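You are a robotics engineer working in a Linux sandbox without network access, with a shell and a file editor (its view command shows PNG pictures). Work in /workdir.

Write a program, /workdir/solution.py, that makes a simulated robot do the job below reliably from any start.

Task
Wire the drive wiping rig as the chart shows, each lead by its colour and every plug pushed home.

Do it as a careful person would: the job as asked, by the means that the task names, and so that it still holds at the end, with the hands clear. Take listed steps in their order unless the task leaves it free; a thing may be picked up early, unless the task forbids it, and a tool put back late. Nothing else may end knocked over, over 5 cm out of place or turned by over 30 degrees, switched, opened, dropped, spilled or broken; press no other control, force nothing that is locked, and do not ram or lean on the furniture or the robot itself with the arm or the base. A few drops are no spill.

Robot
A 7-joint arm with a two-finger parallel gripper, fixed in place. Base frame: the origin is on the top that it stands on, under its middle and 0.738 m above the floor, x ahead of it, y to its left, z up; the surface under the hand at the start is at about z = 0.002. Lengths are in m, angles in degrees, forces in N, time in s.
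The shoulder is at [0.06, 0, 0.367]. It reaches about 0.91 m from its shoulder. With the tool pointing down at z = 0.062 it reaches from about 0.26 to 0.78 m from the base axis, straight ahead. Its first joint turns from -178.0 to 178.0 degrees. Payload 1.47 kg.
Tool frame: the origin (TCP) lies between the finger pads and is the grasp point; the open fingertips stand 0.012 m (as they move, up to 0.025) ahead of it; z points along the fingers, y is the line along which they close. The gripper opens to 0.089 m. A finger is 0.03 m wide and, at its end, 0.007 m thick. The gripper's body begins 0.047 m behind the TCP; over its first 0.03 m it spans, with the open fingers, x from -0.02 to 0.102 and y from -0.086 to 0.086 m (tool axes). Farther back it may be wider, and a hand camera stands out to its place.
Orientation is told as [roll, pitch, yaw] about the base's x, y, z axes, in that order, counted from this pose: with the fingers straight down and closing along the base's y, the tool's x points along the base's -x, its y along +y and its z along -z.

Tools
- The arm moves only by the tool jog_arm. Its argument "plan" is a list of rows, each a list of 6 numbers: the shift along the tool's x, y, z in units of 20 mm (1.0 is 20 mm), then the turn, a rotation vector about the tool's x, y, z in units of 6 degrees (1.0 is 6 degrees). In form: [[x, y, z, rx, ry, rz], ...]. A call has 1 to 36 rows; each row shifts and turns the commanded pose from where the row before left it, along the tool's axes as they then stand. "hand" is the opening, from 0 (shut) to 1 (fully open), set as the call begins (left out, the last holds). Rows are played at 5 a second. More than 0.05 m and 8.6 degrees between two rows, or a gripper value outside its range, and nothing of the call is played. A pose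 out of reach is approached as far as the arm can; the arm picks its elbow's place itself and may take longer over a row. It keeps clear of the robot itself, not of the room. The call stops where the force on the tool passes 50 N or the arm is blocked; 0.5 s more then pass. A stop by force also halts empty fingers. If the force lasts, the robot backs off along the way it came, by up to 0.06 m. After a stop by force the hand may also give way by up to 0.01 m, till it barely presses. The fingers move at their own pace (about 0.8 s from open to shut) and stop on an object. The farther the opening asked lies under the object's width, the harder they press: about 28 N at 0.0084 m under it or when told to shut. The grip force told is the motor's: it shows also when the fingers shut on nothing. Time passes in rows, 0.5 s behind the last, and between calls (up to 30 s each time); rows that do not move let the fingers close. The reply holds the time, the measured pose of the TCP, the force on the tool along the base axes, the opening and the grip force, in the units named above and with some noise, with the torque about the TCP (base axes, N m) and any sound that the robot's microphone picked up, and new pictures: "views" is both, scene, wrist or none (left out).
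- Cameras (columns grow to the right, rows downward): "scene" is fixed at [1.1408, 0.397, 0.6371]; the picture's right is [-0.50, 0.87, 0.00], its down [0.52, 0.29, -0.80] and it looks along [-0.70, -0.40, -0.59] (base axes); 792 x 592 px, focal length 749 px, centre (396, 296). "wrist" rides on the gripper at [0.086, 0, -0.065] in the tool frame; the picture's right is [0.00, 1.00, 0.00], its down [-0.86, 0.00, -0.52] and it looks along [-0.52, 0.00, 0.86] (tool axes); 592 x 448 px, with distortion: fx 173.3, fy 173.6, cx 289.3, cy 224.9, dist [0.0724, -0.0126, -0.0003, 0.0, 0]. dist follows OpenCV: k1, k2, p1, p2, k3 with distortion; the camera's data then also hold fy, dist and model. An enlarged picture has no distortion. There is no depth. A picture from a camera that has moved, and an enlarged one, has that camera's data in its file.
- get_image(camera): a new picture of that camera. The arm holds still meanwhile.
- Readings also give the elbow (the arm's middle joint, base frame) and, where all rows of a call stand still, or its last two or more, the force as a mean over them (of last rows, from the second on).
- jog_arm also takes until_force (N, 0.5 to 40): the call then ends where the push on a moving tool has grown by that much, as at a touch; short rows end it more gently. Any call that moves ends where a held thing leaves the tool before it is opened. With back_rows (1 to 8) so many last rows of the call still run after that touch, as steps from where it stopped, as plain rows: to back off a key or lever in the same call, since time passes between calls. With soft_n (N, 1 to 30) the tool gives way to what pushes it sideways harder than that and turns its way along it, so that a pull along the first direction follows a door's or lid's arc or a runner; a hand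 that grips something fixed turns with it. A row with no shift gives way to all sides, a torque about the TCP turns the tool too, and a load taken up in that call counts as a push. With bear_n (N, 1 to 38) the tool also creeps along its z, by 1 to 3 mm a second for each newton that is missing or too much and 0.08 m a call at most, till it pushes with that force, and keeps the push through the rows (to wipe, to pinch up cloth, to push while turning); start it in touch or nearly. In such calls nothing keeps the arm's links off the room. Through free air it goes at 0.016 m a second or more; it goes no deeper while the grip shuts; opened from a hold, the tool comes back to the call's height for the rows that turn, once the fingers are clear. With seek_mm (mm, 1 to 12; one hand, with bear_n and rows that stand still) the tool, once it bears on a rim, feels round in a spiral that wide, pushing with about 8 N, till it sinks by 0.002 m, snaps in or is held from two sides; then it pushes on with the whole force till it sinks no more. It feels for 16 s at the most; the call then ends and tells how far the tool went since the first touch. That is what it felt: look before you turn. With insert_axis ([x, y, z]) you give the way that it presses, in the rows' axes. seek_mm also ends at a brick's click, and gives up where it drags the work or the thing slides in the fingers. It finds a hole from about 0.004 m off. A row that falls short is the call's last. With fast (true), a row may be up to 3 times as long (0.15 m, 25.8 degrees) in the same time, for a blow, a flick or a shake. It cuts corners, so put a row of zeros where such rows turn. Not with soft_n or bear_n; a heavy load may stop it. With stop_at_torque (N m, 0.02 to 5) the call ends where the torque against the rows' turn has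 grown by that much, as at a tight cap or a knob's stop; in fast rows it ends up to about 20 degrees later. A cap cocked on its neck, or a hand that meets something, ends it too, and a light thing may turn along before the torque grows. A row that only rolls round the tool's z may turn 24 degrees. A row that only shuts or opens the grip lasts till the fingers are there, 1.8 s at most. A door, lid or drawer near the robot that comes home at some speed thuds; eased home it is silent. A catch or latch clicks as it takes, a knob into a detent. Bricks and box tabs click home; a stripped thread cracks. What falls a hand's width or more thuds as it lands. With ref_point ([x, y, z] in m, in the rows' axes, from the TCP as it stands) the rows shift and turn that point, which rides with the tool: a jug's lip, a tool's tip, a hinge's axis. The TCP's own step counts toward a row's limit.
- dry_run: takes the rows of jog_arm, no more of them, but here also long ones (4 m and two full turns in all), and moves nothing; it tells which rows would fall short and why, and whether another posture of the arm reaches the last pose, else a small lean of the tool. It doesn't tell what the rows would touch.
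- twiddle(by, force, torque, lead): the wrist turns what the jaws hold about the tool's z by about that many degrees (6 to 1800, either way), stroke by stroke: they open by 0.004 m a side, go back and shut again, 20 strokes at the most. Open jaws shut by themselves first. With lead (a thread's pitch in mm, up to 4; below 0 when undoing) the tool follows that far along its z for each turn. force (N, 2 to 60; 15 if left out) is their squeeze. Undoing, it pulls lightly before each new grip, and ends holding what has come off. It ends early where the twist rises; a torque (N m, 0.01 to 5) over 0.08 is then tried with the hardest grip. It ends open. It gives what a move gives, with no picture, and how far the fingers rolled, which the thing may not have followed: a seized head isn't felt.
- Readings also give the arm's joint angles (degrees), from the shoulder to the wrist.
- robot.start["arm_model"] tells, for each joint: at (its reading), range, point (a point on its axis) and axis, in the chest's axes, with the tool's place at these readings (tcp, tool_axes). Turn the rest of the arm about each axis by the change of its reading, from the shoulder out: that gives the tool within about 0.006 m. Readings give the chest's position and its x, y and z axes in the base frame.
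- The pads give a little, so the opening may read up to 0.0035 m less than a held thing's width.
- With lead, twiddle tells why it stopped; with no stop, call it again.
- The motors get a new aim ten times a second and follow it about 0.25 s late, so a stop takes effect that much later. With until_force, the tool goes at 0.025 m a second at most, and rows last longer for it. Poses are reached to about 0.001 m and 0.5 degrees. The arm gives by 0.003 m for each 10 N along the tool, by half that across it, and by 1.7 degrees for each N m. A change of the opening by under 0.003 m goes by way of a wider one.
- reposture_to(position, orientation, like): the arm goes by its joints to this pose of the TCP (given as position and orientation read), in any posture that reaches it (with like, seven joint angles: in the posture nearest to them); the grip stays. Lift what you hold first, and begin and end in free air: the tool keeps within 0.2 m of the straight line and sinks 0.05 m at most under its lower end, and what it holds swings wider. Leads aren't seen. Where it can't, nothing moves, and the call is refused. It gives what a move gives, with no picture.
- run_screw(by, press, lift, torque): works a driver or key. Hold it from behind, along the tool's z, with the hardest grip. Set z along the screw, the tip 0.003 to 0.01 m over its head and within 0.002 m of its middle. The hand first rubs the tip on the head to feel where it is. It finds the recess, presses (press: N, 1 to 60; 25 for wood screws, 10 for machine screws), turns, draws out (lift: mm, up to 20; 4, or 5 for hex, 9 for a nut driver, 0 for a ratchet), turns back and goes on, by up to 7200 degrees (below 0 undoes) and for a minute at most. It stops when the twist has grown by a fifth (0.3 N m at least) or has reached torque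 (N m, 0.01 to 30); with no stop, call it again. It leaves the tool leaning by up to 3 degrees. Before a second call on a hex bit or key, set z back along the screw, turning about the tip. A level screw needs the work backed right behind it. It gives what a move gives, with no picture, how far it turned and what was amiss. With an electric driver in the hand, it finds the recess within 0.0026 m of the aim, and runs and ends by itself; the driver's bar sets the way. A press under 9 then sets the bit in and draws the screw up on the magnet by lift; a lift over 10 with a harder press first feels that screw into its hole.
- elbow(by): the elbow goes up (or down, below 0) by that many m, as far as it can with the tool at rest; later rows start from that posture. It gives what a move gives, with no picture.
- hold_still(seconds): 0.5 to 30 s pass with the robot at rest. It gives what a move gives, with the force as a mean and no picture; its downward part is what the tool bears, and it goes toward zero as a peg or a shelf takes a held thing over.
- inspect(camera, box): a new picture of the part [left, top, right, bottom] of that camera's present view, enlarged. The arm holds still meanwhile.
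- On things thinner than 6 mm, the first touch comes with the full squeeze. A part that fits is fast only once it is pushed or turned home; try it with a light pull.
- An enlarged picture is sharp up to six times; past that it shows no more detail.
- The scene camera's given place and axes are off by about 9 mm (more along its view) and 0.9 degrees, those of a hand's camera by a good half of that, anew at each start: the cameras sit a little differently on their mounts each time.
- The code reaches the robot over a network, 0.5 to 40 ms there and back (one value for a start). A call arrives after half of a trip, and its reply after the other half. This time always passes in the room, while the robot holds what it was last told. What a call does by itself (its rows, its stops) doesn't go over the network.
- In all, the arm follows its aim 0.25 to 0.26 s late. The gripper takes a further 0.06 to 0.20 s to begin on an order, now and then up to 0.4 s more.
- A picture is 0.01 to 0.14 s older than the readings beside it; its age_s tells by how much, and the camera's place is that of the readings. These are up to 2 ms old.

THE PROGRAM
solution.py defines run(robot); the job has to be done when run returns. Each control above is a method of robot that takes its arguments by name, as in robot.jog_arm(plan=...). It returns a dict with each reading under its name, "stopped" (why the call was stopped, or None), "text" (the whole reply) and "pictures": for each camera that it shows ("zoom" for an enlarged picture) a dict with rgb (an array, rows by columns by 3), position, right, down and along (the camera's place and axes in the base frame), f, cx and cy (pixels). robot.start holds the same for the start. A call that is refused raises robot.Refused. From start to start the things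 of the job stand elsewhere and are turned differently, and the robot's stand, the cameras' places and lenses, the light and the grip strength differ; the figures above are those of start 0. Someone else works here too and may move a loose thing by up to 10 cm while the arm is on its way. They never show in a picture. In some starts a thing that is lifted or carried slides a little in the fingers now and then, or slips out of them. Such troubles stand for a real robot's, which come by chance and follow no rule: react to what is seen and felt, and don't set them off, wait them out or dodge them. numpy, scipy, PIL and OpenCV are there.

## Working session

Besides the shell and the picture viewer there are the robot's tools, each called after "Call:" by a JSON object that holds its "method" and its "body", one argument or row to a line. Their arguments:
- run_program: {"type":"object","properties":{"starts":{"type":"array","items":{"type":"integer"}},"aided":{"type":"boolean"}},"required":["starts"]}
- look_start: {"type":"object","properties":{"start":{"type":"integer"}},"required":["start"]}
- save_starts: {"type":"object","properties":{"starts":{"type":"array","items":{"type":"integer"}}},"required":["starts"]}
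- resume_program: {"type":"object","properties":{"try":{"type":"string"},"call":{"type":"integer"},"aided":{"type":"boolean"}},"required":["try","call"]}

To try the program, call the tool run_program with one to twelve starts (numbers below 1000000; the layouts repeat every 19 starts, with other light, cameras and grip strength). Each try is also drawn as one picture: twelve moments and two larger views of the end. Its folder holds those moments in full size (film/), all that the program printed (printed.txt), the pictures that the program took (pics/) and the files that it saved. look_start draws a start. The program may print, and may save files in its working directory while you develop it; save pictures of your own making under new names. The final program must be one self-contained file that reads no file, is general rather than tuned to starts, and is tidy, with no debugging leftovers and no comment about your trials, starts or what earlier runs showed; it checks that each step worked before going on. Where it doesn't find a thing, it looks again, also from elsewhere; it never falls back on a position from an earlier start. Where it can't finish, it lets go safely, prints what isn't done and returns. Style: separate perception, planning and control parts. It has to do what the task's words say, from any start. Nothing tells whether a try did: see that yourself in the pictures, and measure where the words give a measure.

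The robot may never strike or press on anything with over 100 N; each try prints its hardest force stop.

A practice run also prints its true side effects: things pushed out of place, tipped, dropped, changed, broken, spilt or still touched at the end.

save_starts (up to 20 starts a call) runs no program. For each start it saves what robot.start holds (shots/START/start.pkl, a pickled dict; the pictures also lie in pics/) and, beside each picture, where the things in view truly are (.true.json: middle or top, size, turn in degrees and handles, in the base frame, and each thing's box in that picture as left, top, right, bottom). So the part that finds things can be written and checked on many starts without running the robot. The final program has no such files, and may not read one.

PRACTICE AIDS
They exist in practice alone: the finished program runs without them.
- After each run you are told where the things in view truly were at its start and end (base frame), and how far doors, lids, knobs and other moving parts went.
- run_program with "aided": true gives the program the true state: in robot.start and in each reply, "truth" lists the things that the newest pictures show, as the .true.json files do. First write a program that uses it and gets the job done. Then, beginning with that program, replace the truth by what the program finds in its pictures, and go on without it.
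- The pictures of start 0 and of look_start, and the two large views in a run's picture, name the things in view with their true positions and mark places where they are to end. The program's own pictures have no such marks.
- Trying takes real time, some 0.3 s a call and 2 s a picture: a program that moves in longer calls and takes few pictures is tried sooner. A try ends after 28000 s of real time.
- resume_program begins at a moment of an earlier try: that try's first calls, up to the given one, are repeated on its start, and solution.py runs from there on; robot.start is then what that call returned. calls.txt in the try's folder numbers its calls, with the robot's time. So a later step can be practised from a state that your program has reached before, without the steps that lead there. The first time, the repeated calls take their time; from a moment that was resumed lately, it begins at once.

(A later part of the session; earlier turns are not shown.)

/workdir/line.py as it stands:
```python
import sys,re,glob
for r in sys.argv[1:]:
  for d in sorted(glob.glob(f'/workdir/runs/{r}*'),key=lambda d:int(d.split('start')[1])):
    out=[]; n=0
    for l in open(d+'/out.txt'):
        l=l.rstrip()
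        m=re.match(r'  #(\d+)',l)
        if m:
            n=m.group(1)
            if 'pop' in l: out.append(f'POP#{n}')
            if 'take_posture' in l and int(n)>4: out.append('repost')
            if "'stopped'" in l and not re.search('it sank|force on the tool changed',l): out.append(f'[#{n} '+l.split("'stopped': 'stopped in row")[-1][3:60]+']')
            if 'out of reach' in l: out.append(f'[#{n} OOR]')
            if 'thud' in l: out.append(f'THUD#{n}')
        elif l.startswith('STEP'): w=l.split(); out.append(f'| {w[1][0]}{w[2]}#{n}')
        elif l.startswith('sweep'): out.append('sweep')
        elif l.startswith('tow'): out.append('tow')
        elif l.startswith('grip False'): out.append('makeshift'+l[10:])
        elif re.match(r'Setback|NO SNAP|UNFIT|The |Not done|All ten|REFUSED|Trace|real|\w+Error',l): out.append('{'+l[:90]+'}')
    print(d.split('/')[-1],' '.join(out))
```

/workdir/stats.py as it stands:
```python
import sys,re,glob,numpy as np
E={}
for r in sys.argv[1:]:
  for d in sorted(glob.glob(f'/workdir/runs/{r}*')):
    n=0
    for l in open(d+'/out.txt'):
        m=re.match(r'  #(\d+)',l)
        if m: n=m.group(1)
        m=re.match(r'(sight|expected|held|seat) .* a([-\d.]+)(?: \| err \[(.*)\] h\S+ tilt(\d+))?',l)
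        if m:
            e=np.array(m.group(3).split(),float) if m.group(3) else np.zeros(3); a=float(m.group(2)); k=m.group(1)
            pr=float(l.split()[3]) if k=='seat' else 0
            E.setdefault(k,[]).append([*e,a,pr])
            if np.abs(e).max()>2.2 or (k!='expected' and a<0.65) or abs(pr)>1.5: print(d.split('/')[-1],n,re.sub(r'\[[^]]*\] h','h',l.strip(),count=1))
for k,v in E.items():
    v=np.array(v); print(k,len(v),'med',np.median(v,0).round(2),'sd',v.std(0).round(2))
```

```bash
cd /workdir && ls && python3 line.py 011 && python3 stats.py 011 | tail -40
```

```text
__pycache__
ba0.py
brief.sh
build.sh
cal0.pkl
devlib.py
line.py
mont.py
off.py
pics
pics.py
runs
seg.sh
shots
solution.py
src
src_v1
start0
stats.py
sub.py
t1.py
t2.py
t3.py
t4.py
t5.py
t6.py
t7.py
t8.py
t9.py
v
011_start26 | r4#21 | r5#39 | g7#58 | w0#77 | w2#97 sweep {Setback: the white plug has moved.} | g8#108 sweep | w2#128 | b6#150 sweep | b1#172 | y3#192 sweep | y9#212 {All ten plugs are home.} {real time 610}
011_start27 | r4#21 | r5#42 | w2#61 sweep | w0#81 repost | g7#104 [#107 OOR] {Setback: the hand was stopped on its way.} | b1#117 | b6#138 sweep | y9#161 | y3#182 | g8#201 tow [#204 OOR] {Setback: the hand was stopped on its way.} repost | g8#211 tow [#214 OOR] {Setback: the hand was stopped on its way.} | g7#218 | g8#236 makeshift 18.0 | g8#252 {All ten plugs are home.} {real time 672}
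011_start28 | r4#20 | r5#38 | w2#56 | w0#75 makeshift 16.0 repost | w0#93 | b1#112 | b6#130 sweep | y3#151 | g7#169 | y9#187 | g8#205 tow | g8#220 {All ten plugs are home.} {real time 642}
011_start29 | r5#21 | r4#41 | w2#60 | w0#82 repost | b1#103 | y9#121 | y3#141 | b6#161 sweep {Setback: the blue plug has moved.} | b6#172 sweep | g8#196 | g7#218 sweep {All ten plugs are home.} {real time 618}
011_start30 | g8#21 tow | b1#36 | g8#54 sweep makeshift 18.0 | b6#71 | w2#89 | w0#108 tow repost | w0#125 | r4#143 sweep | r5#164 | g7#183 makeshift 18.1 | g7#198 | g8#216 | y9#236 sweep | y3#256 sweep {All ten plugs are home.} {real time 747}
011_start31 repost | r5#23 | r4#41 | g7#60 | g8#80 makeshift 18.3 | g8#95 | b1#114 | b6#133 | w2#152 | w0#172 | y3#190 sweep | y9#211 sweep {All ten plugs are home.} {real time 593}
011_start32 | b1#20 | r4#39 | r5#57 | w0#75 tow repost | y9#93 | g8#112 sweep | g7#133 | y3#154 tow | b6#168 | y3#188 sweep | w2#210 | w0#228 {All ten plugs are home.} {real time 628}
011_start33 | r4#21 | r5#42 | w2#63 sweep | w0#85 repost | b1#108 | y9#128 | y3#148 {Setback: the hand was stopped on its way.} | b6#171 sweep | y3#194 | g8#216 tow | g7#231 sweep {Setback: the hand did not get to its place.} | g7#257 | g8#276 sweep makeshift 18.1 | g8#294 {All ten plugs are home.} {real time 825}
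011_start34 | r4#20 | r5#38 | w2#57 | w0#77 | b6#96 | b1#114 sweep | g8#134 | g7#152 sweep | y9#173 | y3#191 sweep {All ten plugs are home.} {real time 630}
011_start35 | r5#21 | r4#40 | y9#60 | g8#79 tow | b1#94 | y3#113 | g7#131 sweep | g8#151 | b6#169 | w2#189 makeshift 15.3 | w2#206 | w0#226 {All ten plugs are home.} {real time 647}
011_start36 | r5#21 | r4#40 | b1#58 | b6#77 | w2#96 | w0#115 | y9#135 | y3#153 | g7#172 | g8#191 makeshift 18.5 | g8#207 {All ten plugs are home.} {real time 585}
011_start37 | g8#21 [#24 OOR] {Setback: the hand was stopped on its way.} | y3#28 sweep | y9#48 | r4#66 | r5#86 | g7#106 sweep | g8#128 | b1#149 | w0#167 repost | b6#189 | w2#210 {All ten plugs are home.} {real time 607}
011_start26 103 sight white h179 pitch0.0 a0.19 | err [  0.7 -44.8  -0.8] h207.0 tilt90
011_start27 109 seat 7 proud 0.0 green h-90 pitch0.0 a0.00 | err [ -48.6 -212.9   28.3] h-54.0 tilt90
011_start27 109 seat 8 proud -3.8 green h-90 pitch0.0 a0.38 | err [ -44.5 -143.4   28.3] h-54.0 tilt90
011_start27 109 seat 9 proud 0.0 yellow h-90 pitch0.0 a0.00 | err [67.9 55.1 28.3] h253.0 tilt90
011_start27 111 seat 3 proud 0.0 yellow h-90 pitch0.0 a0.00 | err [  89.9 -160.9   28.3] h253.0 tilt90
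011_start27 111 seat 6 proud 0.0 blue h-90 pitch0.0 a0.00 | err [122.4 173.1  28.3] h-53.0 tilt90
011_start27 113 seat 1 proud -4.0 blue h-90 pitch0.0 a0.38 | err [ 81.4 -10.2  28.3] h-53.0 tilt90
011_start27 144 sight blue h-53 pitch3.7 a0.55 | err [ 8.7  1.7 -7.5] h-53.0 tilt90
011_start27 153 expected blue h-90 pitch-0.1 a0.00 | err [ 3.  -0.2 -6.2] h-90.0 tilt88
011_start27 203 sight green h-53 pitch-3.9 a0.95 | err [-1.2 -0.2 -2.4] h-54.0 tilt91
011_start27 240 sight green h-48 pitch-5.5 a0.97 | err [-1.3 -0.2 -3.3] h-49.0 tilt93
011_start28 67 held white h-90 pitch0.2 a0.52 | err [ 2.6 -2.2 -0.7] h-90.0 tilt90
011_start29 32 held red h-90 pitch2.4 a1.00 | err [ 2.4  0.5 -1.7] h-90.0 tilt90
011_start29 167 sight blue h-111 pitch-0.0 a0.35 | err [ 0.1 -6.2  0. ] h256.0 tilt90
011_start31 84 sight green h-60 pitch-5.6 a0.97 | err [-1.2  0.1 -2.8] h-61.0 tilt90
011_start33 163 seat 7 proud 0.0 green h-90 pitch0.0 a0.00 | err [ -39.8 -186.4   27.8] h-54.0 tilt90
011_start33 163 seat 8 proud -3.9 green h-90 pitch0.0 a0.38 | err [ -36.7 -116.    27.8] h-54.0 tilt90
011_start33 165 seat 3 proud -0.0 yellow h-90 pitch0.0 a0.00 | err [  80.8 -164.5   27.8] h-60.0 tilt88
011_start33 165 seat 6 proud 0.0 blue h-90 pitch0.0 a0.00 | err [121.3 160.5  27.8] h-58.0 tilt90
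011_start33 184 expected blue h-90 pitch-0.2 a0.00 | err [-1.  -0.1 -3.3] h-90.0 tilt98
011_start33 237 sight green h-35 pitch-7.8 a0.53 | err [-9.7 -0.3  8.1] h-36.0 tilt90
011_start33 246 expected green h-90 pitch0.3 a0.00 | err [-11.4  -0.3   6.7] h-90.0 tilt98
011_start33 246 held green h-90 pitch1.4 a0.79 | err [-8.3  0.9  3.7] h-90.0 tilt98
011_start36 223 seat 8 proud -1.6 green h-90 pitch0.3 a1.00 | err [ 1.5 -0.2  0.1] h-90.0 tilt89
011_start36 223 seat 9 proud -1.6 yellow h-90 pitch1.1 a0.96 | err [ 0.9 -0.2  0.3] h-89.0 tilt90
sight 268 med [ 0.2  0.1 -0.4  1.   0. ] sd [0.96 2.81 0.86 0.09 0.  ]
expected 121 med [ 0.1  0.  -0.1  0.   0. ] sd [1.23 0.32 1.08 0.   0.  ]
held 121 med [ 0.4   0.2  -0.3   0.92  0.  ] sd [1.16 0.56 0.8  0.07 0.  ]
seat 140 med [0.   0.1  0.3  0.95 0.  ] sd [21.   39.95  7.18  0.22  0.63]
```

```bash
cd /workdir && wc -l src/*.py && cat build.sh && cat src/a_head.py src/b_rig.py
```

```text
   78 src/a_head.py
  221 src/b_rig.py
  280 src/c_plug.py
  350 src/d_plan.py
  136 src/e_arm.py
  406 src/f_job.py
   17 src/gather.py
   57 src/z_dev.py
 1545 total
#!/bin/bash
cd /workdir
if [ "$1" = final ]; then cat src/[a-f]_*.py | grep -v '#DEV' > solution.py; else cat src/[a-f]_*.py $2 src/z_dev.py > solution.py; fi
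python3 -m py_compile solution.py
"""Wire the drive wiping rig as its chart shows.

The program finds the row of boxes, calibrates the hand camera on the sockets, reads the
chart, and then takes one plug after the other to its socket and pushes it in till it snaps.
Lengths are in metres and angles in radians unless a name says otherwise.
"""
import cv2
import numpy as np
from scipy import ndimage
from scipy.optimize import least_squares
from scipy.spatial.transform import Rotation

# ======================================================================================
# The shapes of the things and of the robot
# ======================================================================================
UP = np.array([0.0, 0.0, 1.0])
TABLE_Z = 0.002

# The rig's own axes: s runs along the row from the blue dock to the green one, d points
# out of the faces that carry the sockets.
SOCKET_S = np.array([-0.220, -0.176, -0.106, -0.068, -0.030, 0.030, 0.068, 0.106, 0.176, 0.220])
SOCKET_KIND = ("power", "data", "power", "power", "power", "power", "data", "data", "data", "power")
SOCKET_Z = TABLE_Z + 0.036
BOX_TOP = TABLE_Z + 0.058
BOX_DEPTH = 0.108
ROW_HALF = 0.249
DOCK_S = 0.198

# A plug's axes: x towards its tip, z up as it lies flat; its place is the middle of its body.
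COLOURS = ("red", "yellow", "green", "blue", "white")
PLUG_WIDTH = {"power": 0.015, "data": 0.018}
PLUG_HEIGHT = 0.015
PLUG_HALF = 0.016
TIP_LENGTH = 0.010
BOOT_LENGTH = 0.010
CABLE_WIDTH = 0.004

STAND_LOW = np.array([-0.14, -0.135, 0.06])        # the plate that carries the arm
STAND_HIGH = np.array([0.145, 0.22, 0.10])
SHOULDER = np.array([0.06, 0.0, 0.367])
ARM_FOLDED, ARM_STRETCHED = 0.137, 0.649           # from the shoulder to the wrist
FINGER_END = 0.025                                 # ahead of the TCP, at small openings
FINGER_HALF = 0.015
FINGER_THICK = 0.007
WIDE_OPEN = 0.089
TOOL_DOWN = np.diag([-1.0, 1.0, -1.0])
IN_TOOL = (np.zeros(3), np.eye(3))                 # the tool's pose in its own frame


def unit(angle):
    """The level unit vector with this bearing."""
    return np.array([np.cos(angle), np.sin(angle), 0.0])


def wrap(angle):
    return (angle + np.pi) % (2 * np.pi) - np.pi


def turn(axis, angle):
    return Rotation.from_rotvec(np.asarray(axis, float) * angle).as_matrix()


def tool_axes(heading, back=0.0, side=0.0):
    """Fingers down astride a bearing with the camera behind them; back and side lean the hand (degrees)."""
    return (turn(UP, heading) @ turn([1, 0, 0], np.radians(side)) @ turn([0, 1, 0], -np.radians(back))
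            @ TOOL_DOWN)


def heading_of(axes):
    """The bearing that a tool with these axes stands astride."""
    return np.arctan2(-axes[0, 1], axes[1, 1])


def block(x, y, z):
    """All points that these values of x, y and z span."""
    return np.stack(np.meshgrid(x, y, z), axis=-1).reshape(-1, 3)


# ======================================================================================
# Perception
# ======================================================================================
class View:
    """A picture with the camera that took it; mount corrects that camera's given pose."""

    def __init__(self, picture, mount=np.zeros(7), fingers=()):
        self.picture = picture
        self.fingers = fingers
        self.rgb = np.ascontiguousarray(picture["rgb"], dtype=np.uint8)
        axes = np.stack([picture["right"], picture["down"], picture["along"]], axis=1)
        self.position = np.asarray(picture["position"]) + axes @ mount[:3]
        self.axes = axes @ Rotation.from_rotvec(mount[3:6]).as_matrix()
        self.focal = np.array([picture["f"], picture.get("fy", picture["f"])]) * (1 + mount[6])
        self.centre = np.array([picture["cx"], picture["cy"]])
        self.dist = picture.get("dist", (0.0, 0.0))

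    def project(self, points):
        """Pixels of base-frame points; those beside or behind the camera go far off the picture."""
        local = (np.asarray(points) - self.position) @ self.axes
        flat = local[..., :2] / np.maximum(local[..., 2:], 1e-6)
        r2 = np.minimum((flat ** 2).sum(-1, keepdims=True), 5.0)
        pixels = self.centre + self.focal * flat * (1 + self.dist[0] * r2 + self.dist[1] * r2 ** 2)
        return np.clip(pixels, -1e4, 1e4)

    def shows(self, points, margin=0):
        pixels = self.project(points)
        size = np.array(self.rgb.shape[1::-1])
        return np.all((pixels >= margin) & (pixels <= size - 1 - margin), axis=-1)

    def sample(self, points):
        """The colours seen at a grid of points, black where the picture ends."""
        pixels = self.project(points).astype(np.float32)
        return cv2.remap(self.rgb, pixels[..., 0], pixels[..., 1], cv2.INTER_LINEAR)


class Rig:
    """Where the row of boxes stands, and which plugs are seated in it (by socket)."""

    def __init__(self, x, y, bearing, socket_z=SOCKET_Z):
        self.params = np.array([x, y, bearing, socket_z])
        self.origin = np.array([x, y, 0.0])
        self.along = unit(bearing)
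        self.out = unit(bearing + np.pi / 2)
        self.heading = wrap(bearing - np.pi / 2)      # the way a plug points as it goes in
        self.socket_z = socket_z
        self.table_z = socket_z - (SOCKET_Z - TABLE_Z)
        self.seated = {}

    def point(self, s, d, z):
        s, d, z = (np.asarray(v, float)[..., None] for v in (s, d, z))
        return self.origin + s * self.along + d * self.out + z * UP

    def local(self, points):
        return (np.asarray(points) - self.origin) @ np.stack([self.along, self.out, UP], axis=1)

    def corners(self, s, d, z):
        return self.point(*np.meshgrid(s, d, z)).reshape(-1, 3)

    def socket(self, index):
        return self.point(SOCKET_S[index], 0.0, self.socket_z)

    def anchors(self, colour):
        """Where a lead is plugged in."""
        return [plug.place for plug in self.seated.values() if plug.colour == colour]


def hue_masks(rgb):
    """Masks of the four strong colours in a picture."""
    hue, sat, val = cv2.split(cv2.cvtColor(np.float32(rgb) / 255, cv2.COLOR_RGB2HSV))
    lit = val > 0.12
    return {"red": lit & (sat > 0.42) & ((hue < 14) | (hue > 335)),
            "yellow": lit & (sat > 0.5) & (hue > 38) & (hue < 68),
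            "green": lit & (sat > 0.3) & (hue > 90) & (hue < 165),
            "blue": lit & (sat > 0.4) & (hue > 195) & (hue < 245)}


def find_rig(view):
    """Rough place of the row from the tops of its two docks, or None."""
    cell, half = 0.005, 1.0
    ticks = np.arange(-half, half + cell / 2, cell)
    x, y = np.meshgrid(ticks, ticks)
    grid = np.stack([x, y, np.full_like(x, BOX_TOP)], axis=-1)
    masks = hue_masks(view.sample(grid))
    middle, apart = len(ticks) // 2, round(DOCK_S / cell)
    best = (0.35, None)
    for degrees in range(-180, 180):
        warp = cv2.getRotationMatrix2D((middle, middle), degrees, 1.0)
        fits = []
        for colour, shift in (("green", -apart), ("blue", apart)):
            turned = cv2.warpAffine(np.float32(masks[colour]), warp, x.shape)
            fit = cv2.blur(turned, (21, 17)) - 0.5 * cv2.blur(turned, (31, 27))
            fits.append(np.roll(np.maximum(fit, 0), shift, axis=1))
        score = np.sqrt(fits[0] * fits[1])
        row, column = np.unravel_index(score.argmax(), score.shape)
        if score[row, column] > best[0]:
            bearing = np.radians(degrees)
            front = ticks[column] * unit(bearing) + (ticks[row] + 0.035) * unit(bearing + np.pi / 2)
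            best = (score[row, column], Rig(front[0], front[1], bearing))
    return best[1]


def darkness(rgb, scale):
    """How much darker each pixel is than the face around it (scale: pixels along the row)."""
    level = np.log(np.float32(rgb).max(axis=-1) + 8)
    return cv2.morphologyEx(level, cv2.MORPH_CLOSE, np.ones((1, scale), np.uint8)) - level


def match_row(view, rough):
    """Refine the row's place by the pattern of its ten sockets and their labels, or None."""
    s, z = np.meshgrid(np.arange(-320, 321) / 1000, np.arange(-8, 23) / 1000)
    inner = np.abs(s[0]) <= 0.24
    beside = np.abs(s[:, inner, None] - SOCKET_S)
    widths = np.array([0.0065 if kind == "data" else 0.003 for kind in SOCKET_KIND])
    holes = (beside <= widths).any(axis=-1) & (np.abs(z[:, inner]) <= 0.003)
    labels = (beside <= 0.013).any(axis=-1) & (np.abs(z[:, inner] - 0.016) <= 0.005)
    pattern = cv2.GaussianBlur(np.float32(holes + 0.7 * labels), (0, 0), 1.2)
    best = (0.3, None)
    for swing in np.radians(np.arange(-6, 6.1, 0.5)):
        for d in np.arange(-0.06, 0.061, 0.002):
            rig = Rig(*rough.point(0, d, 0)[:2], rough.params[2] + swing)
            dark = darkness(view.sample(rig.point(s, 0, SOCKET_Z + z)), 31)
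            scores = cv2.matchTemplate(dark, pattern, cv2.TM_CCOEFF_NORMED)[0]
            if scores.max() > best[0]:
                shift = s[0, scores.argmax()] - s[0, inner][0]
                best = (scores.max(), Rig(*rig.point(shift, 0, 0)[:2], rig.params[2]))
    print('row score', best[0]) #DEV
    return best[1]


def peak(scores):
    """Column and row of the maximum to a part of a pixel, or None if it lies on the border."""
    v, u = np.unravel_index(scores.argmax(), scores.shape)
    if not (0 < u < scores.shape[1] - 1 and 0 < v < scores.shape[0] - 1):
        return None
    return np.array([at + (c - a) / (2 * (2 * b - a - c) + 1e-9)
                     for at, (a, b, c) in ((u, scores[v, u - 1:u + 2]), (v, scores[v - 1:v + 2, u]))])


def spot_socket(view, rig, index, reach):
    """The pixel of an empty socket's middle, sought this far round its expected place, or None."""
    cell = 0.00015
    pad = round(reach / cell)
    s, z = np.meshgrid(np.arange(-62 - pad, 63 + pad) * cell, np.arange(-40 - pad, 41 + pad) * cell)
    patch = rig.point(SOCKET_S[index] + s, 0, rig.socket_z + z)
    if not view.shows(patch[pad:-pad, pad:-pad]).all():
        return None
    if SOCKET_KIND[index] == "power":
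        outside = np.hypot(s, z) - 0.0034
    else:
        outside = np.maximum(np.abs(s) - 0.0066, np.abs(z) - 0.0029)
    rim = (np.tanh(outside / 0.0003) * np.exp(-(outside / 0.0012) ** 2))[pad:-pad, pad:-pad]
    rim = np.where(rim > 0, rim / rim[rim > 0].sum(), rim / -rim[rim < 0].sum())
    grey = np.float32(view.sample(patch)).mean(axis=-1)
    scores = cv2.matchTemplate(grey / (np.median(grey) + 1), np.float32(rim), cv2.TM_CCORR)
    found = peak(scores)
    if found is None or scores.max() < 0.2:
        return None
    ds, dz = (found - pad) * cell
    return view.project(rig.point(SOCKET_S[index] + ds, 0, rig.socket_z + dz))


def adjust(sightings, rig, mount):
    """Fit the row's place and the hand camera's mount to (picture, socket, pixel) sightings."""
    leeway = np.array([0.005, 0.005, 0.008, 0.01, 0.01, 0.01, 0.01])

    def errors(x):
        trial = Rig(*x[:4])
        misses = [(View(picture, x[4:]).project(trial.socket(index)) - pixel) / 0.3
                  for picture, index, pixel in sightings]
        return np.concatenate(misses + [x[4:] / leeway, [(x[3] - SOCKET_Z) / 0.0005]])

    fit = least_squares(errors, np.r_[rig.params, mount], loss="soft_l1", f_scale=2.0, x_scale=0.001)
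    return Rig(*fit.x[:4]), fit.x[4:], 0.3 * np.median(np.abs(fit.fun))


def block_corners(mask):
    """Corners of the largest solid block in a mask, clockwise from the top left, or None."""
    solid = cv2.morphologyEx(np.uint8(mask), cv2.MORPH_CLOSE, np.ones((13, 13), np.uint8))
    solid = cv2.morphologyEx(np.uint8(ndimage.binary_fill_holes(solid)), cv2.MORPH_OPEN,
                             np.ones((41, 41), np.uint8))
    labels, count = ndimage.label(solid)
    if not count:
        return None
    pixels = np.argwhere(labels == np.bincount(labels[labels > 0]).argmax())[:, ::-1]
    return np.array([pixels[(pixels @ way).argmax()] for way in ((-1, -1), (1, -1), (1, 1), (-1, 1))])


def read_chart(view, rig):
    """The colour that the chart gives each socket, or None if it can't be read for sure."""
    s, rise = np.meshgrid(np.arange(400, -400, -1) / 1000, np.arange(360, 100, -1) / 1000)
    flat = view.sample(rig.point(s, -0.16 - 0.47 * rise, 0.88 * rise))
    masks = hue_masks(flat)
    blocks = [block_corners(masks[colour]) for colour in ("green", "blue")]
    if any(block is None for block in blocks):
        return None
    # The chart draws the row to scale; here in its own millimetres, down from the blocks' foot.
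    drawn = [(x + dx, y) for x in (-193, 112) for dx, y in ((0, -87), (81, -87), (81, 0), (0, 0))]
    warp, _ = cv2.findHomography(np.float32(drawn), np.float32(np.vstack(blocks)))
    if warp is None:
        return None

    def colours(places):
        pixels = cv2.perspectiveTransform(np.float32([places]), warp)
        return np.float32(cv2.remap(cv2.medianBlur(flat, 5), pixels[..., 0], pixels[..., 1], cv2.INTER_LINEAR))

    paper = np.median(colours([(x, 16) for x in (-110, 0, 110, -153, 153)])[0], axis=0)
    dots = colours([(-772 * place, -14) for place in SOCKET_S]) / np.maximum(paper, 1) * 200
    found = hue_masks(dots)
    found["white"] = dots.min(axis=-1) > 160
    names = [[colour for colour, mask in found.items() if mask[0, i]] for i in range(len(SOCKET_S))]
    if any(len(name) != 1 for name in names):
        return None
    chart = [name[0] for name in names]
    for colour in set(chart):
        kinds = [kind for kind, name in zip(SOCKET_KIND, chart) if name == colour]
        if len(kinds) != 2 or kinds[0] != kinds[1]:
            return None
    return chart
```

```bash
cd /workdir && cat src/c_plug.py
```

```text
class Plug:
    """A plug's colour, kind and pose."""

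    def __init__(self, colour, kind, place, axes):
        self.colour, self.kind = colour, kind
        self.place, self.axes = np.array(place, float), axes
        self.width = PLUG_WIDTH[kind]
        self.heading = np.arctan2(axes[1, 0], axes[0, 0])

    def at(self, place, axes):
        return Plug(self.colour, self.kind, place, axes)

    def carried(self, before, after):
        """The plug as it rides with the tool from one (position, axes) pose to another."""
        change = after[1] @ before[1].T
        return self.at(after[0] + change @ (self.place - before[0]), change @ self.axes)

    def corners(self, grow=0.0):
        half = np.array([PLUG_HALF, self.width / 2, PLUG_HEIGHT / 2]) + grow
        return self.place + block(*zip(-half, half)) @ self.axes.T

    def local(self, points):
        """Points as seen from the plug: ahead of it, to its left and above it."""
        return (points - self.place) @ turn(UP, self.heading)

    def covers(self, points, grow):
        """Which points lie over or under the body and its boot."""
        local = self.local(points)
        return ((np.abs(local[..., 0] + BOOT_LENGTH / 2) < PLUG_HALF + BOOT_LENGTH / 2 + grow)
                & (np.abs(local[..., 1]) < self.width / 2 + grow))


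def colour_strength(rgb, colour):
    """High on a lead of this colour, low on the mat and on the fingers."""
    red, green, blue = np.moveaxis(np.float32(rgb), -1, 0)
    return {"red": red - np.maximum(green, blue),
            "yellow": np.minimum(red, green * 1.2) - blue,
            "green": green - np.maximum(red, blue),
            "blue": blue - np.maximum(red, green * 0.7),
            "white": np.minimum(np.minimum(red, green), blue)}[colour]


def outline(plug, view):
    """Points on the outline of a plug's rounded body as the camera sees it, and their normals."""
    radius = 0.0025
    cores = plug.corners(-radius)
    cores = cores[cv2.convexHull(np.float32(view.project(cores)), returnPoints=False)[:, 0]]
    ends = np.roll(cores, -1, axis=0)
    sides = np.cross(ends - cores, cores - view.position)
    sides *= np.sign(np.sum(sides * (cores - plug.place), axis=1, keepdims=True))
    sides /= np.linalg.norm(sides, axis=1, keepdims=True) + 1e-12
    points, normals = [], []
    for core, end, side, side_before in zip(cores, ends, sides, np.roll(sides, 1, axis=0)):
        count = max(2, int(np.linalg.norm(end - core) / 0.0016))
        points += [core + share * (end - core) for share in np.linspace(0, 1, count)]
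        normals += [side] * count
        if side @ side_before < 0.7:
            for share in (0.15, 0.3, 0.7, 0.85):
                between = share * side + (1 - share) * side_before
                points.append(core)
                normals.append(between / (np.linalg.norm(between) + 1e-12))
    points, normals = np.array(points) + radius * np.array(normals), np.array(normals)
    local = (points - plug.place) @ plug.axes
    keep = ~((local[:, 0] < -0.012) & (np.abs(local[:, 1]) < 0.0045)) & view.shows(points, 3)
    return points[keep], normals[keep]


def fit_plug(plug, views, leeway, reach=0.005):
    """Fit a plug's pose to its outline in the views.

    leeway says how far the pose may be off: three shifts and three turns in the plug's axes.
    Returns the plug and the share of its outline that is seen to lie on an edge.
    """
    leeway = np.asarray(leeway, float)
    change, fitted, agreed = np.zeros(6), plug, 0.0
    for search in (reach, reach, 0.003, 0.002, 0.0012, 0.0012):
        steps = np.arange(-search - 0.0005, search + 0.0005, 0.0001)
        rows, offsets, contrasts = [], [], []
        for view in views:
            points, normals = outline(fitted, view)
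            if len(points) < 20:
                return plug, 0.0
            profiles = colour_strength(view.sample(points[:, None] + steps[:, None] * normals[:, None]),
                                       plug.colour)
            falls = -ndimage.gaussian_filter1d(np.sqrt(np.maximum(profiles, 0) + 20), 2.5, axis=1, order=1)
            offsets.append(steps[falls.argmax(axis=1)])
            contrasts.append(falls.max(axis=1))
            rows.append(np.hstack([normals @ plug.axes, np.cross(points - fitted.place, normals) @ plug.axes]))
        rows, offsets, sharp = np.vstack(rows), np.concatenate(offsets), np.concatenate(contrasts) > 0.08
        step = np.zeros(6)
        for tolerance in (search, search / 2, search / 4, search / 4):
            weights = sharp / (1 + ((offsets - rows @ step) / tolerance) ** 2) ** 2 / 0.0005 ** 2
            step = np.linalg.solve((rows.T * weights) @ rows + np.diag(leeway ** -2),
                                   (rows.T * weights) @ offsets - change / leeway ** 2)
        change += step
        fitted = plug.at(plug.place + plug.axes @ change[:3],
                         plug.axes @ Rotation.from_rotvec(change[3:]).as_matrix())
        on_edge = sharp & (np.abs(offsets - rows @ step) < 0.0007)
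        at_ends = np.abs(rows[:, 1]) < 0.7
        agreed = (on_edge.mean() + on_edge[at_ends].sum() / max(at_ends.sum(), 1)) / 2
    return fitted, agreed


def fit_lying_plug(plug, view, table_z):
    """Fit a loose plug, which lies flat on the table unless the view shows otherwise."""
    fitted, agreed = fit_plug(plug, [view], (0.01, 0.01, 0.004, 0.01, 0.08, 0.3))
    flat = plug.at(np.r_[fitted.place[:2], table_z + PLUG_HEIGHT / 2], turn(UP, fitted.heading))
    if np.abs(flat.corners() - fitted.corners()).max() < 0.0028:
        return fit_plug(flat, [view], (0.01, 0.01, 1e-5, 1e-4, 1e-4, 0.3), reach=0.003)
    return fitted, agreed


def disc(radius):
    return cv2.getStructuringElement(cv2.MORPH_ELLIPSE, (2 * radius + 1, 2 * radius + 1))


class Bench:
    """A map of the leads on the bench as seen from above, a millimetre to the cell."""

    LOW = np.array([-0.46, -0.18])
    SIZE = (960, 620)

    def __init__(self, rig):
        self.rig = rig
        s, d = np.meshgrid(*(low + np.arange(size) / 1000 for low, size in zip(self.LOW, self.SIZE)))
        self.points = rig.point(s, d, rig.table_z + PLUG_HEIGHT / 2)
        self.on_mat = (np.abs(s) < 0.34) & (d > 0.0) & (d < 0.28)
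        self.masks = {colour: np.zeros(s.shape, bool) for colour in COLOURS}
        self.detail = np.zeros(s.shape)
        self.seen_from = np.zeros(self.points.shape)

    def cells(self, points):
        """Row and column indices of base-frame points."""
        flat = np.rint((self.rig.local(points)[..., :2] - self.LOW) * 1000).astype(int)
        flat = np.clip(flat, 0, np.array(self.SIZE) - 1)
        return flat[..., 1], flat[..., 0]

    def _open_to(self, view):
        """Cells that the view shows, and no box, seated plug, stand or gripper in front of them."""
        hidden = np.zeros(view.rgb.shape[:2], np.uint8)
        solids = [plug.corners(0.003) for plug in self.rig.seated.values()]
        solids += [self.rig.corners((-ROW_HALF - 0.003, ROW_HALF + 0.003), (-0.2, 0.003), (0, BOX_TOP + 0.002)),
                   block(*zip(STAND_LOW, STAND_HIGH)), *view.fingers]
        for solid in solids:
            cv2.fillConvexPoly(hidden, cv2.convexHull(np.int32(view.project(solid))), 1)
        pixels = np.float32(view.project(self.points))
        hidden = cv2.remap(hidden, pixels[..., 0], pixels[..., 1], cv2.INTER_NEAREST)
        above_gripper = pixels[..., 1] < view.centre[1] + 1.1 * view.focal[1]
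        return view.shows(self.points, 1) & (hidden == 0) & above_gripper

    def add(self, view):
        """Take over what a view shows wherever it shows more detail than the map has."""
        known = self._open_to(view)
        ground = known & self.on_mat if (known & self.on_mat).sum() > 500 else known
        if not ground.any():
            return
        rgb = np.float32(view.sample(self.points))
        mat = np.median(rgb[ground], axis=0) + 1
        rgb *= (mat.mean() / mat) ** 0.7
        found = hue_masks(np.minimum(rgb, 255))
        level = np.where(known, rgb.min(axis=-1), 255).astype(np.float32)
        around = cv2.morphologyEx(cv2.morphologyEx(level, cv2.MORPH_OPEN, np.ones((27, 27), np.uint8)),
                                  cv2.MORPH_CLOSE, np.ones((61, 61), np.uint8))
        pale = (level > 1.45 * np.maximum(around, 0.9 * mat.min())) & (level > 0.72 * rgb.max(axis=-1))
        detail = known * view.focal[0] / np.linalg.norm(self.points - view.position, axis=-1)
        better = detail > self.detail
        self.detail[better] = detail[better]
        self.seen_from[better] = view.position
        for colour, mask in found.items():
            # Glare bleaches the middle of a plug's top.
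            mask = mask | (pale & (cv2.morphologyEx(np.uint8(mask & known), cv2.MORPH_CLOSE, disc(6)) > 0)
                           & (colour_strength(rgb, colour) > 25))
            pale &= ~mask
            self.masks[colour][better] = mask[better]
        self.masks["white"][better] = pale[better]

    def plugs(self, colour, kind):
        """The loose plugs of a colour, the clearest first."""
        mine = np.float32(self.masks[colour])
        evidence = np.maximum(mine, np.float32(0.5) * (self.others(colour) | (self.detail == 0)))
        bulk = cv2.GaussianBlur(mine, (0, 0), 6)
        y, x = np.abs(np.mgrid[-15:16, -44:33][0]), np.mgrid[-15:16, -44:33][1]
        half = PLUG_WIDTH[kind] * 500
        parts = (((np.abs(x) <= 16) & (y <= half - 0.5), 1.0),
                 ((x < -18) & (y <= np.where(x > -26, 3, 1)), 0.3),
                 ((np.abs(x) <= 16) & (y > half + 1), -0.5),
                 ((x < -18) & (x > -30) & (y > 5) & (y < 10), -0.2),
                 ((x > 17) & (y < 10), -0.4))
        pattern = np.float32(sum(weight * part / part.sum() for part, weight in parts))
        found = []
        while bulk.max() > 0.45 and len(found) < 12:
            row, column = np.unravel_index(bulk.argmax(), bulk.shape)
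            cv2.circle(bulk, (int(column), int(row)), 14, 0, -1)
            best = (-1.0, None)
            for angle in np.radians(np.arange(0, 360, 4)):
                spin = turn(UP, angle)[:2, :2]
                warp = np.column_stack([spin, np.array([column, row]) - spin @ [56, 21]])
                patch = cv2.warpAffine(evidence, warp, (101, 43), flags=cv2.INTER_LINEAR | cv2.WARP_INVERSE_MAP)
                _, score, _, corner = cv2.minMaxLoc(cv2.matchTemplate(patch, pattern, cv2.TM_CCORR))
                if score > best[0]:
                    s, d = self.LOW + warp @ [corner[0] + 44, corner[1] + 15, 1] / 1000
                    best = (score, Plug(colour, kind, self.rig.point(s, d, self.points[0, 0, 2]),
                                        turn(UP, self.rig.params[2] + angle)))
            found.append(best)
        plugs = []
        for score, plug in sorted(found, key=lambda item: -item[0]):
            if score > 0.75 and not any(other.covers(plug.place, 0.006) for other in plugs):
                plug.score = score #DEV
                plugs.append(plug)
        return plugs

    def others(self, colour):
        return np.any([mask for other, mask in self.masks.items() if other != colour], axis=0)

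    def has(self, plug):
        """Whether the map shows a plug's own colour where that plug is."""
        return self.masks[plug.colour][plug.covers(self.points, -0.002)].mean() > 0.3

    def crosses(self, upper, lower):
        """Whether one lead lies over another, as it then cuts that one's line."""
        line = cv2.morphologyEx(np.uint8(self.masks[lower]), cv2.MORPH_OPEN, disc(1))
        pieces = np.float32(ndimage.label(line, np.ones((3, 3)))[0])
        between = cv2.dilate(pieces, disc(5)) > cv2.erode(np.where(line, pieces, np.float32(np.inf)), disc(5))
        return (between & self.masks[upper]).sum() > 5

    def clutter(self, place, radius):
        """The leads round a place: map points, lines of sight to them, colours, and which are of a plug's body."""
        row, column = self.cells(place)
        reach = round(radius * 1000)
        window = np.s_[max(row - reach, 0):row + reach, max(column - reach, 0):column + reach]
        parts = []
        for colour, mask in self.masks.items():
            mask = cv2.morphologyEx(np.uint8(mask[window]), cv2.MORPH_OPEN, disc(1))
            bulky = cv2.morphologyEx(mask, cv2.MORPH_OPEN, disc(5))[mask > 0] > 0
            points = self.points[window][mask > 0]
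            sights = self.seen_from[window][mask > 0] - points
            parts.append((points, sights / sights[:, 2:], np.full(len(points), colour), bulky))
        return [np.concatenate(part) for part in zip(*parts)]

    def cable_at(self, colour, place):
        """The middle and the bearing of the straight piece of cable nearest to a place, or None."""
        cable = self.points[self.masks[colour]]
        if not len(cable) or np.linalg.norm(cable - place, axis=1).min() > 0.015:
            return None
        place = cable[np.linalg.norm(cable - place, axis=1).argmin()]
        piece = cable[np.linalg.norm(cable - place, axis=1) < 0.016]
        if len(piece) < 40:
            return None
        spreads, ways = np.linalg.eigh(np.cov(piece[:, :2].T))
        if spreads[0] > 0.0024 ** 2 or spreads[1] < 0.007 ** 2:
            return None
        return piece.mean(axis=0), np.arctan2(ways[1, 1], ways[0, 1])

    def follow(self, colour, start):
        """Places along a lead's cable from a start on it, as (length so far, place)."""
        seen = self.masks[colour]
        path = cv2.dilate(np.uint8(seen), disc(5))
        reached = np.zeros_like(path)
        row, column = self.cells(start)
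        cv2.circle(reached, (int(column), int(row)), 6, 1, -1)
        places = []
        for step in range(1, 221):
            before, reached = reached, cv2.dilate(reached, disc(2)) & path
            if step % 5 == 0:
                front = self.points[(reached > before) & seen]
                if len(front):
                    places.append((step * 0.002, front[len(front) // 2]))
        return places

    def loose_end(self, colour, kind):
        """A guess at a hidden plug, where its cable is last seen; None if the map shows no such cable."""
        pieces, count = ndimage.label(cv2.dilate(np.uint8(self.masks[colour] & self.on_mat), disc(5)))
        if not count:
            return None
        cable = self.points[pieces == np.bincount(pieces[pieces > 0]).argmax()]
        other_end = (self.rig.anchors(colour) or [self.rig.point(0, 1, 0)])[0]
        places = self.follow(colour, cable[np.linalg.norm(cable - other_end, axis=1).argmin()])
        return Plug(colour, kind, places[-1][1], turn(UP, self.rig.heading)) if places else None
```

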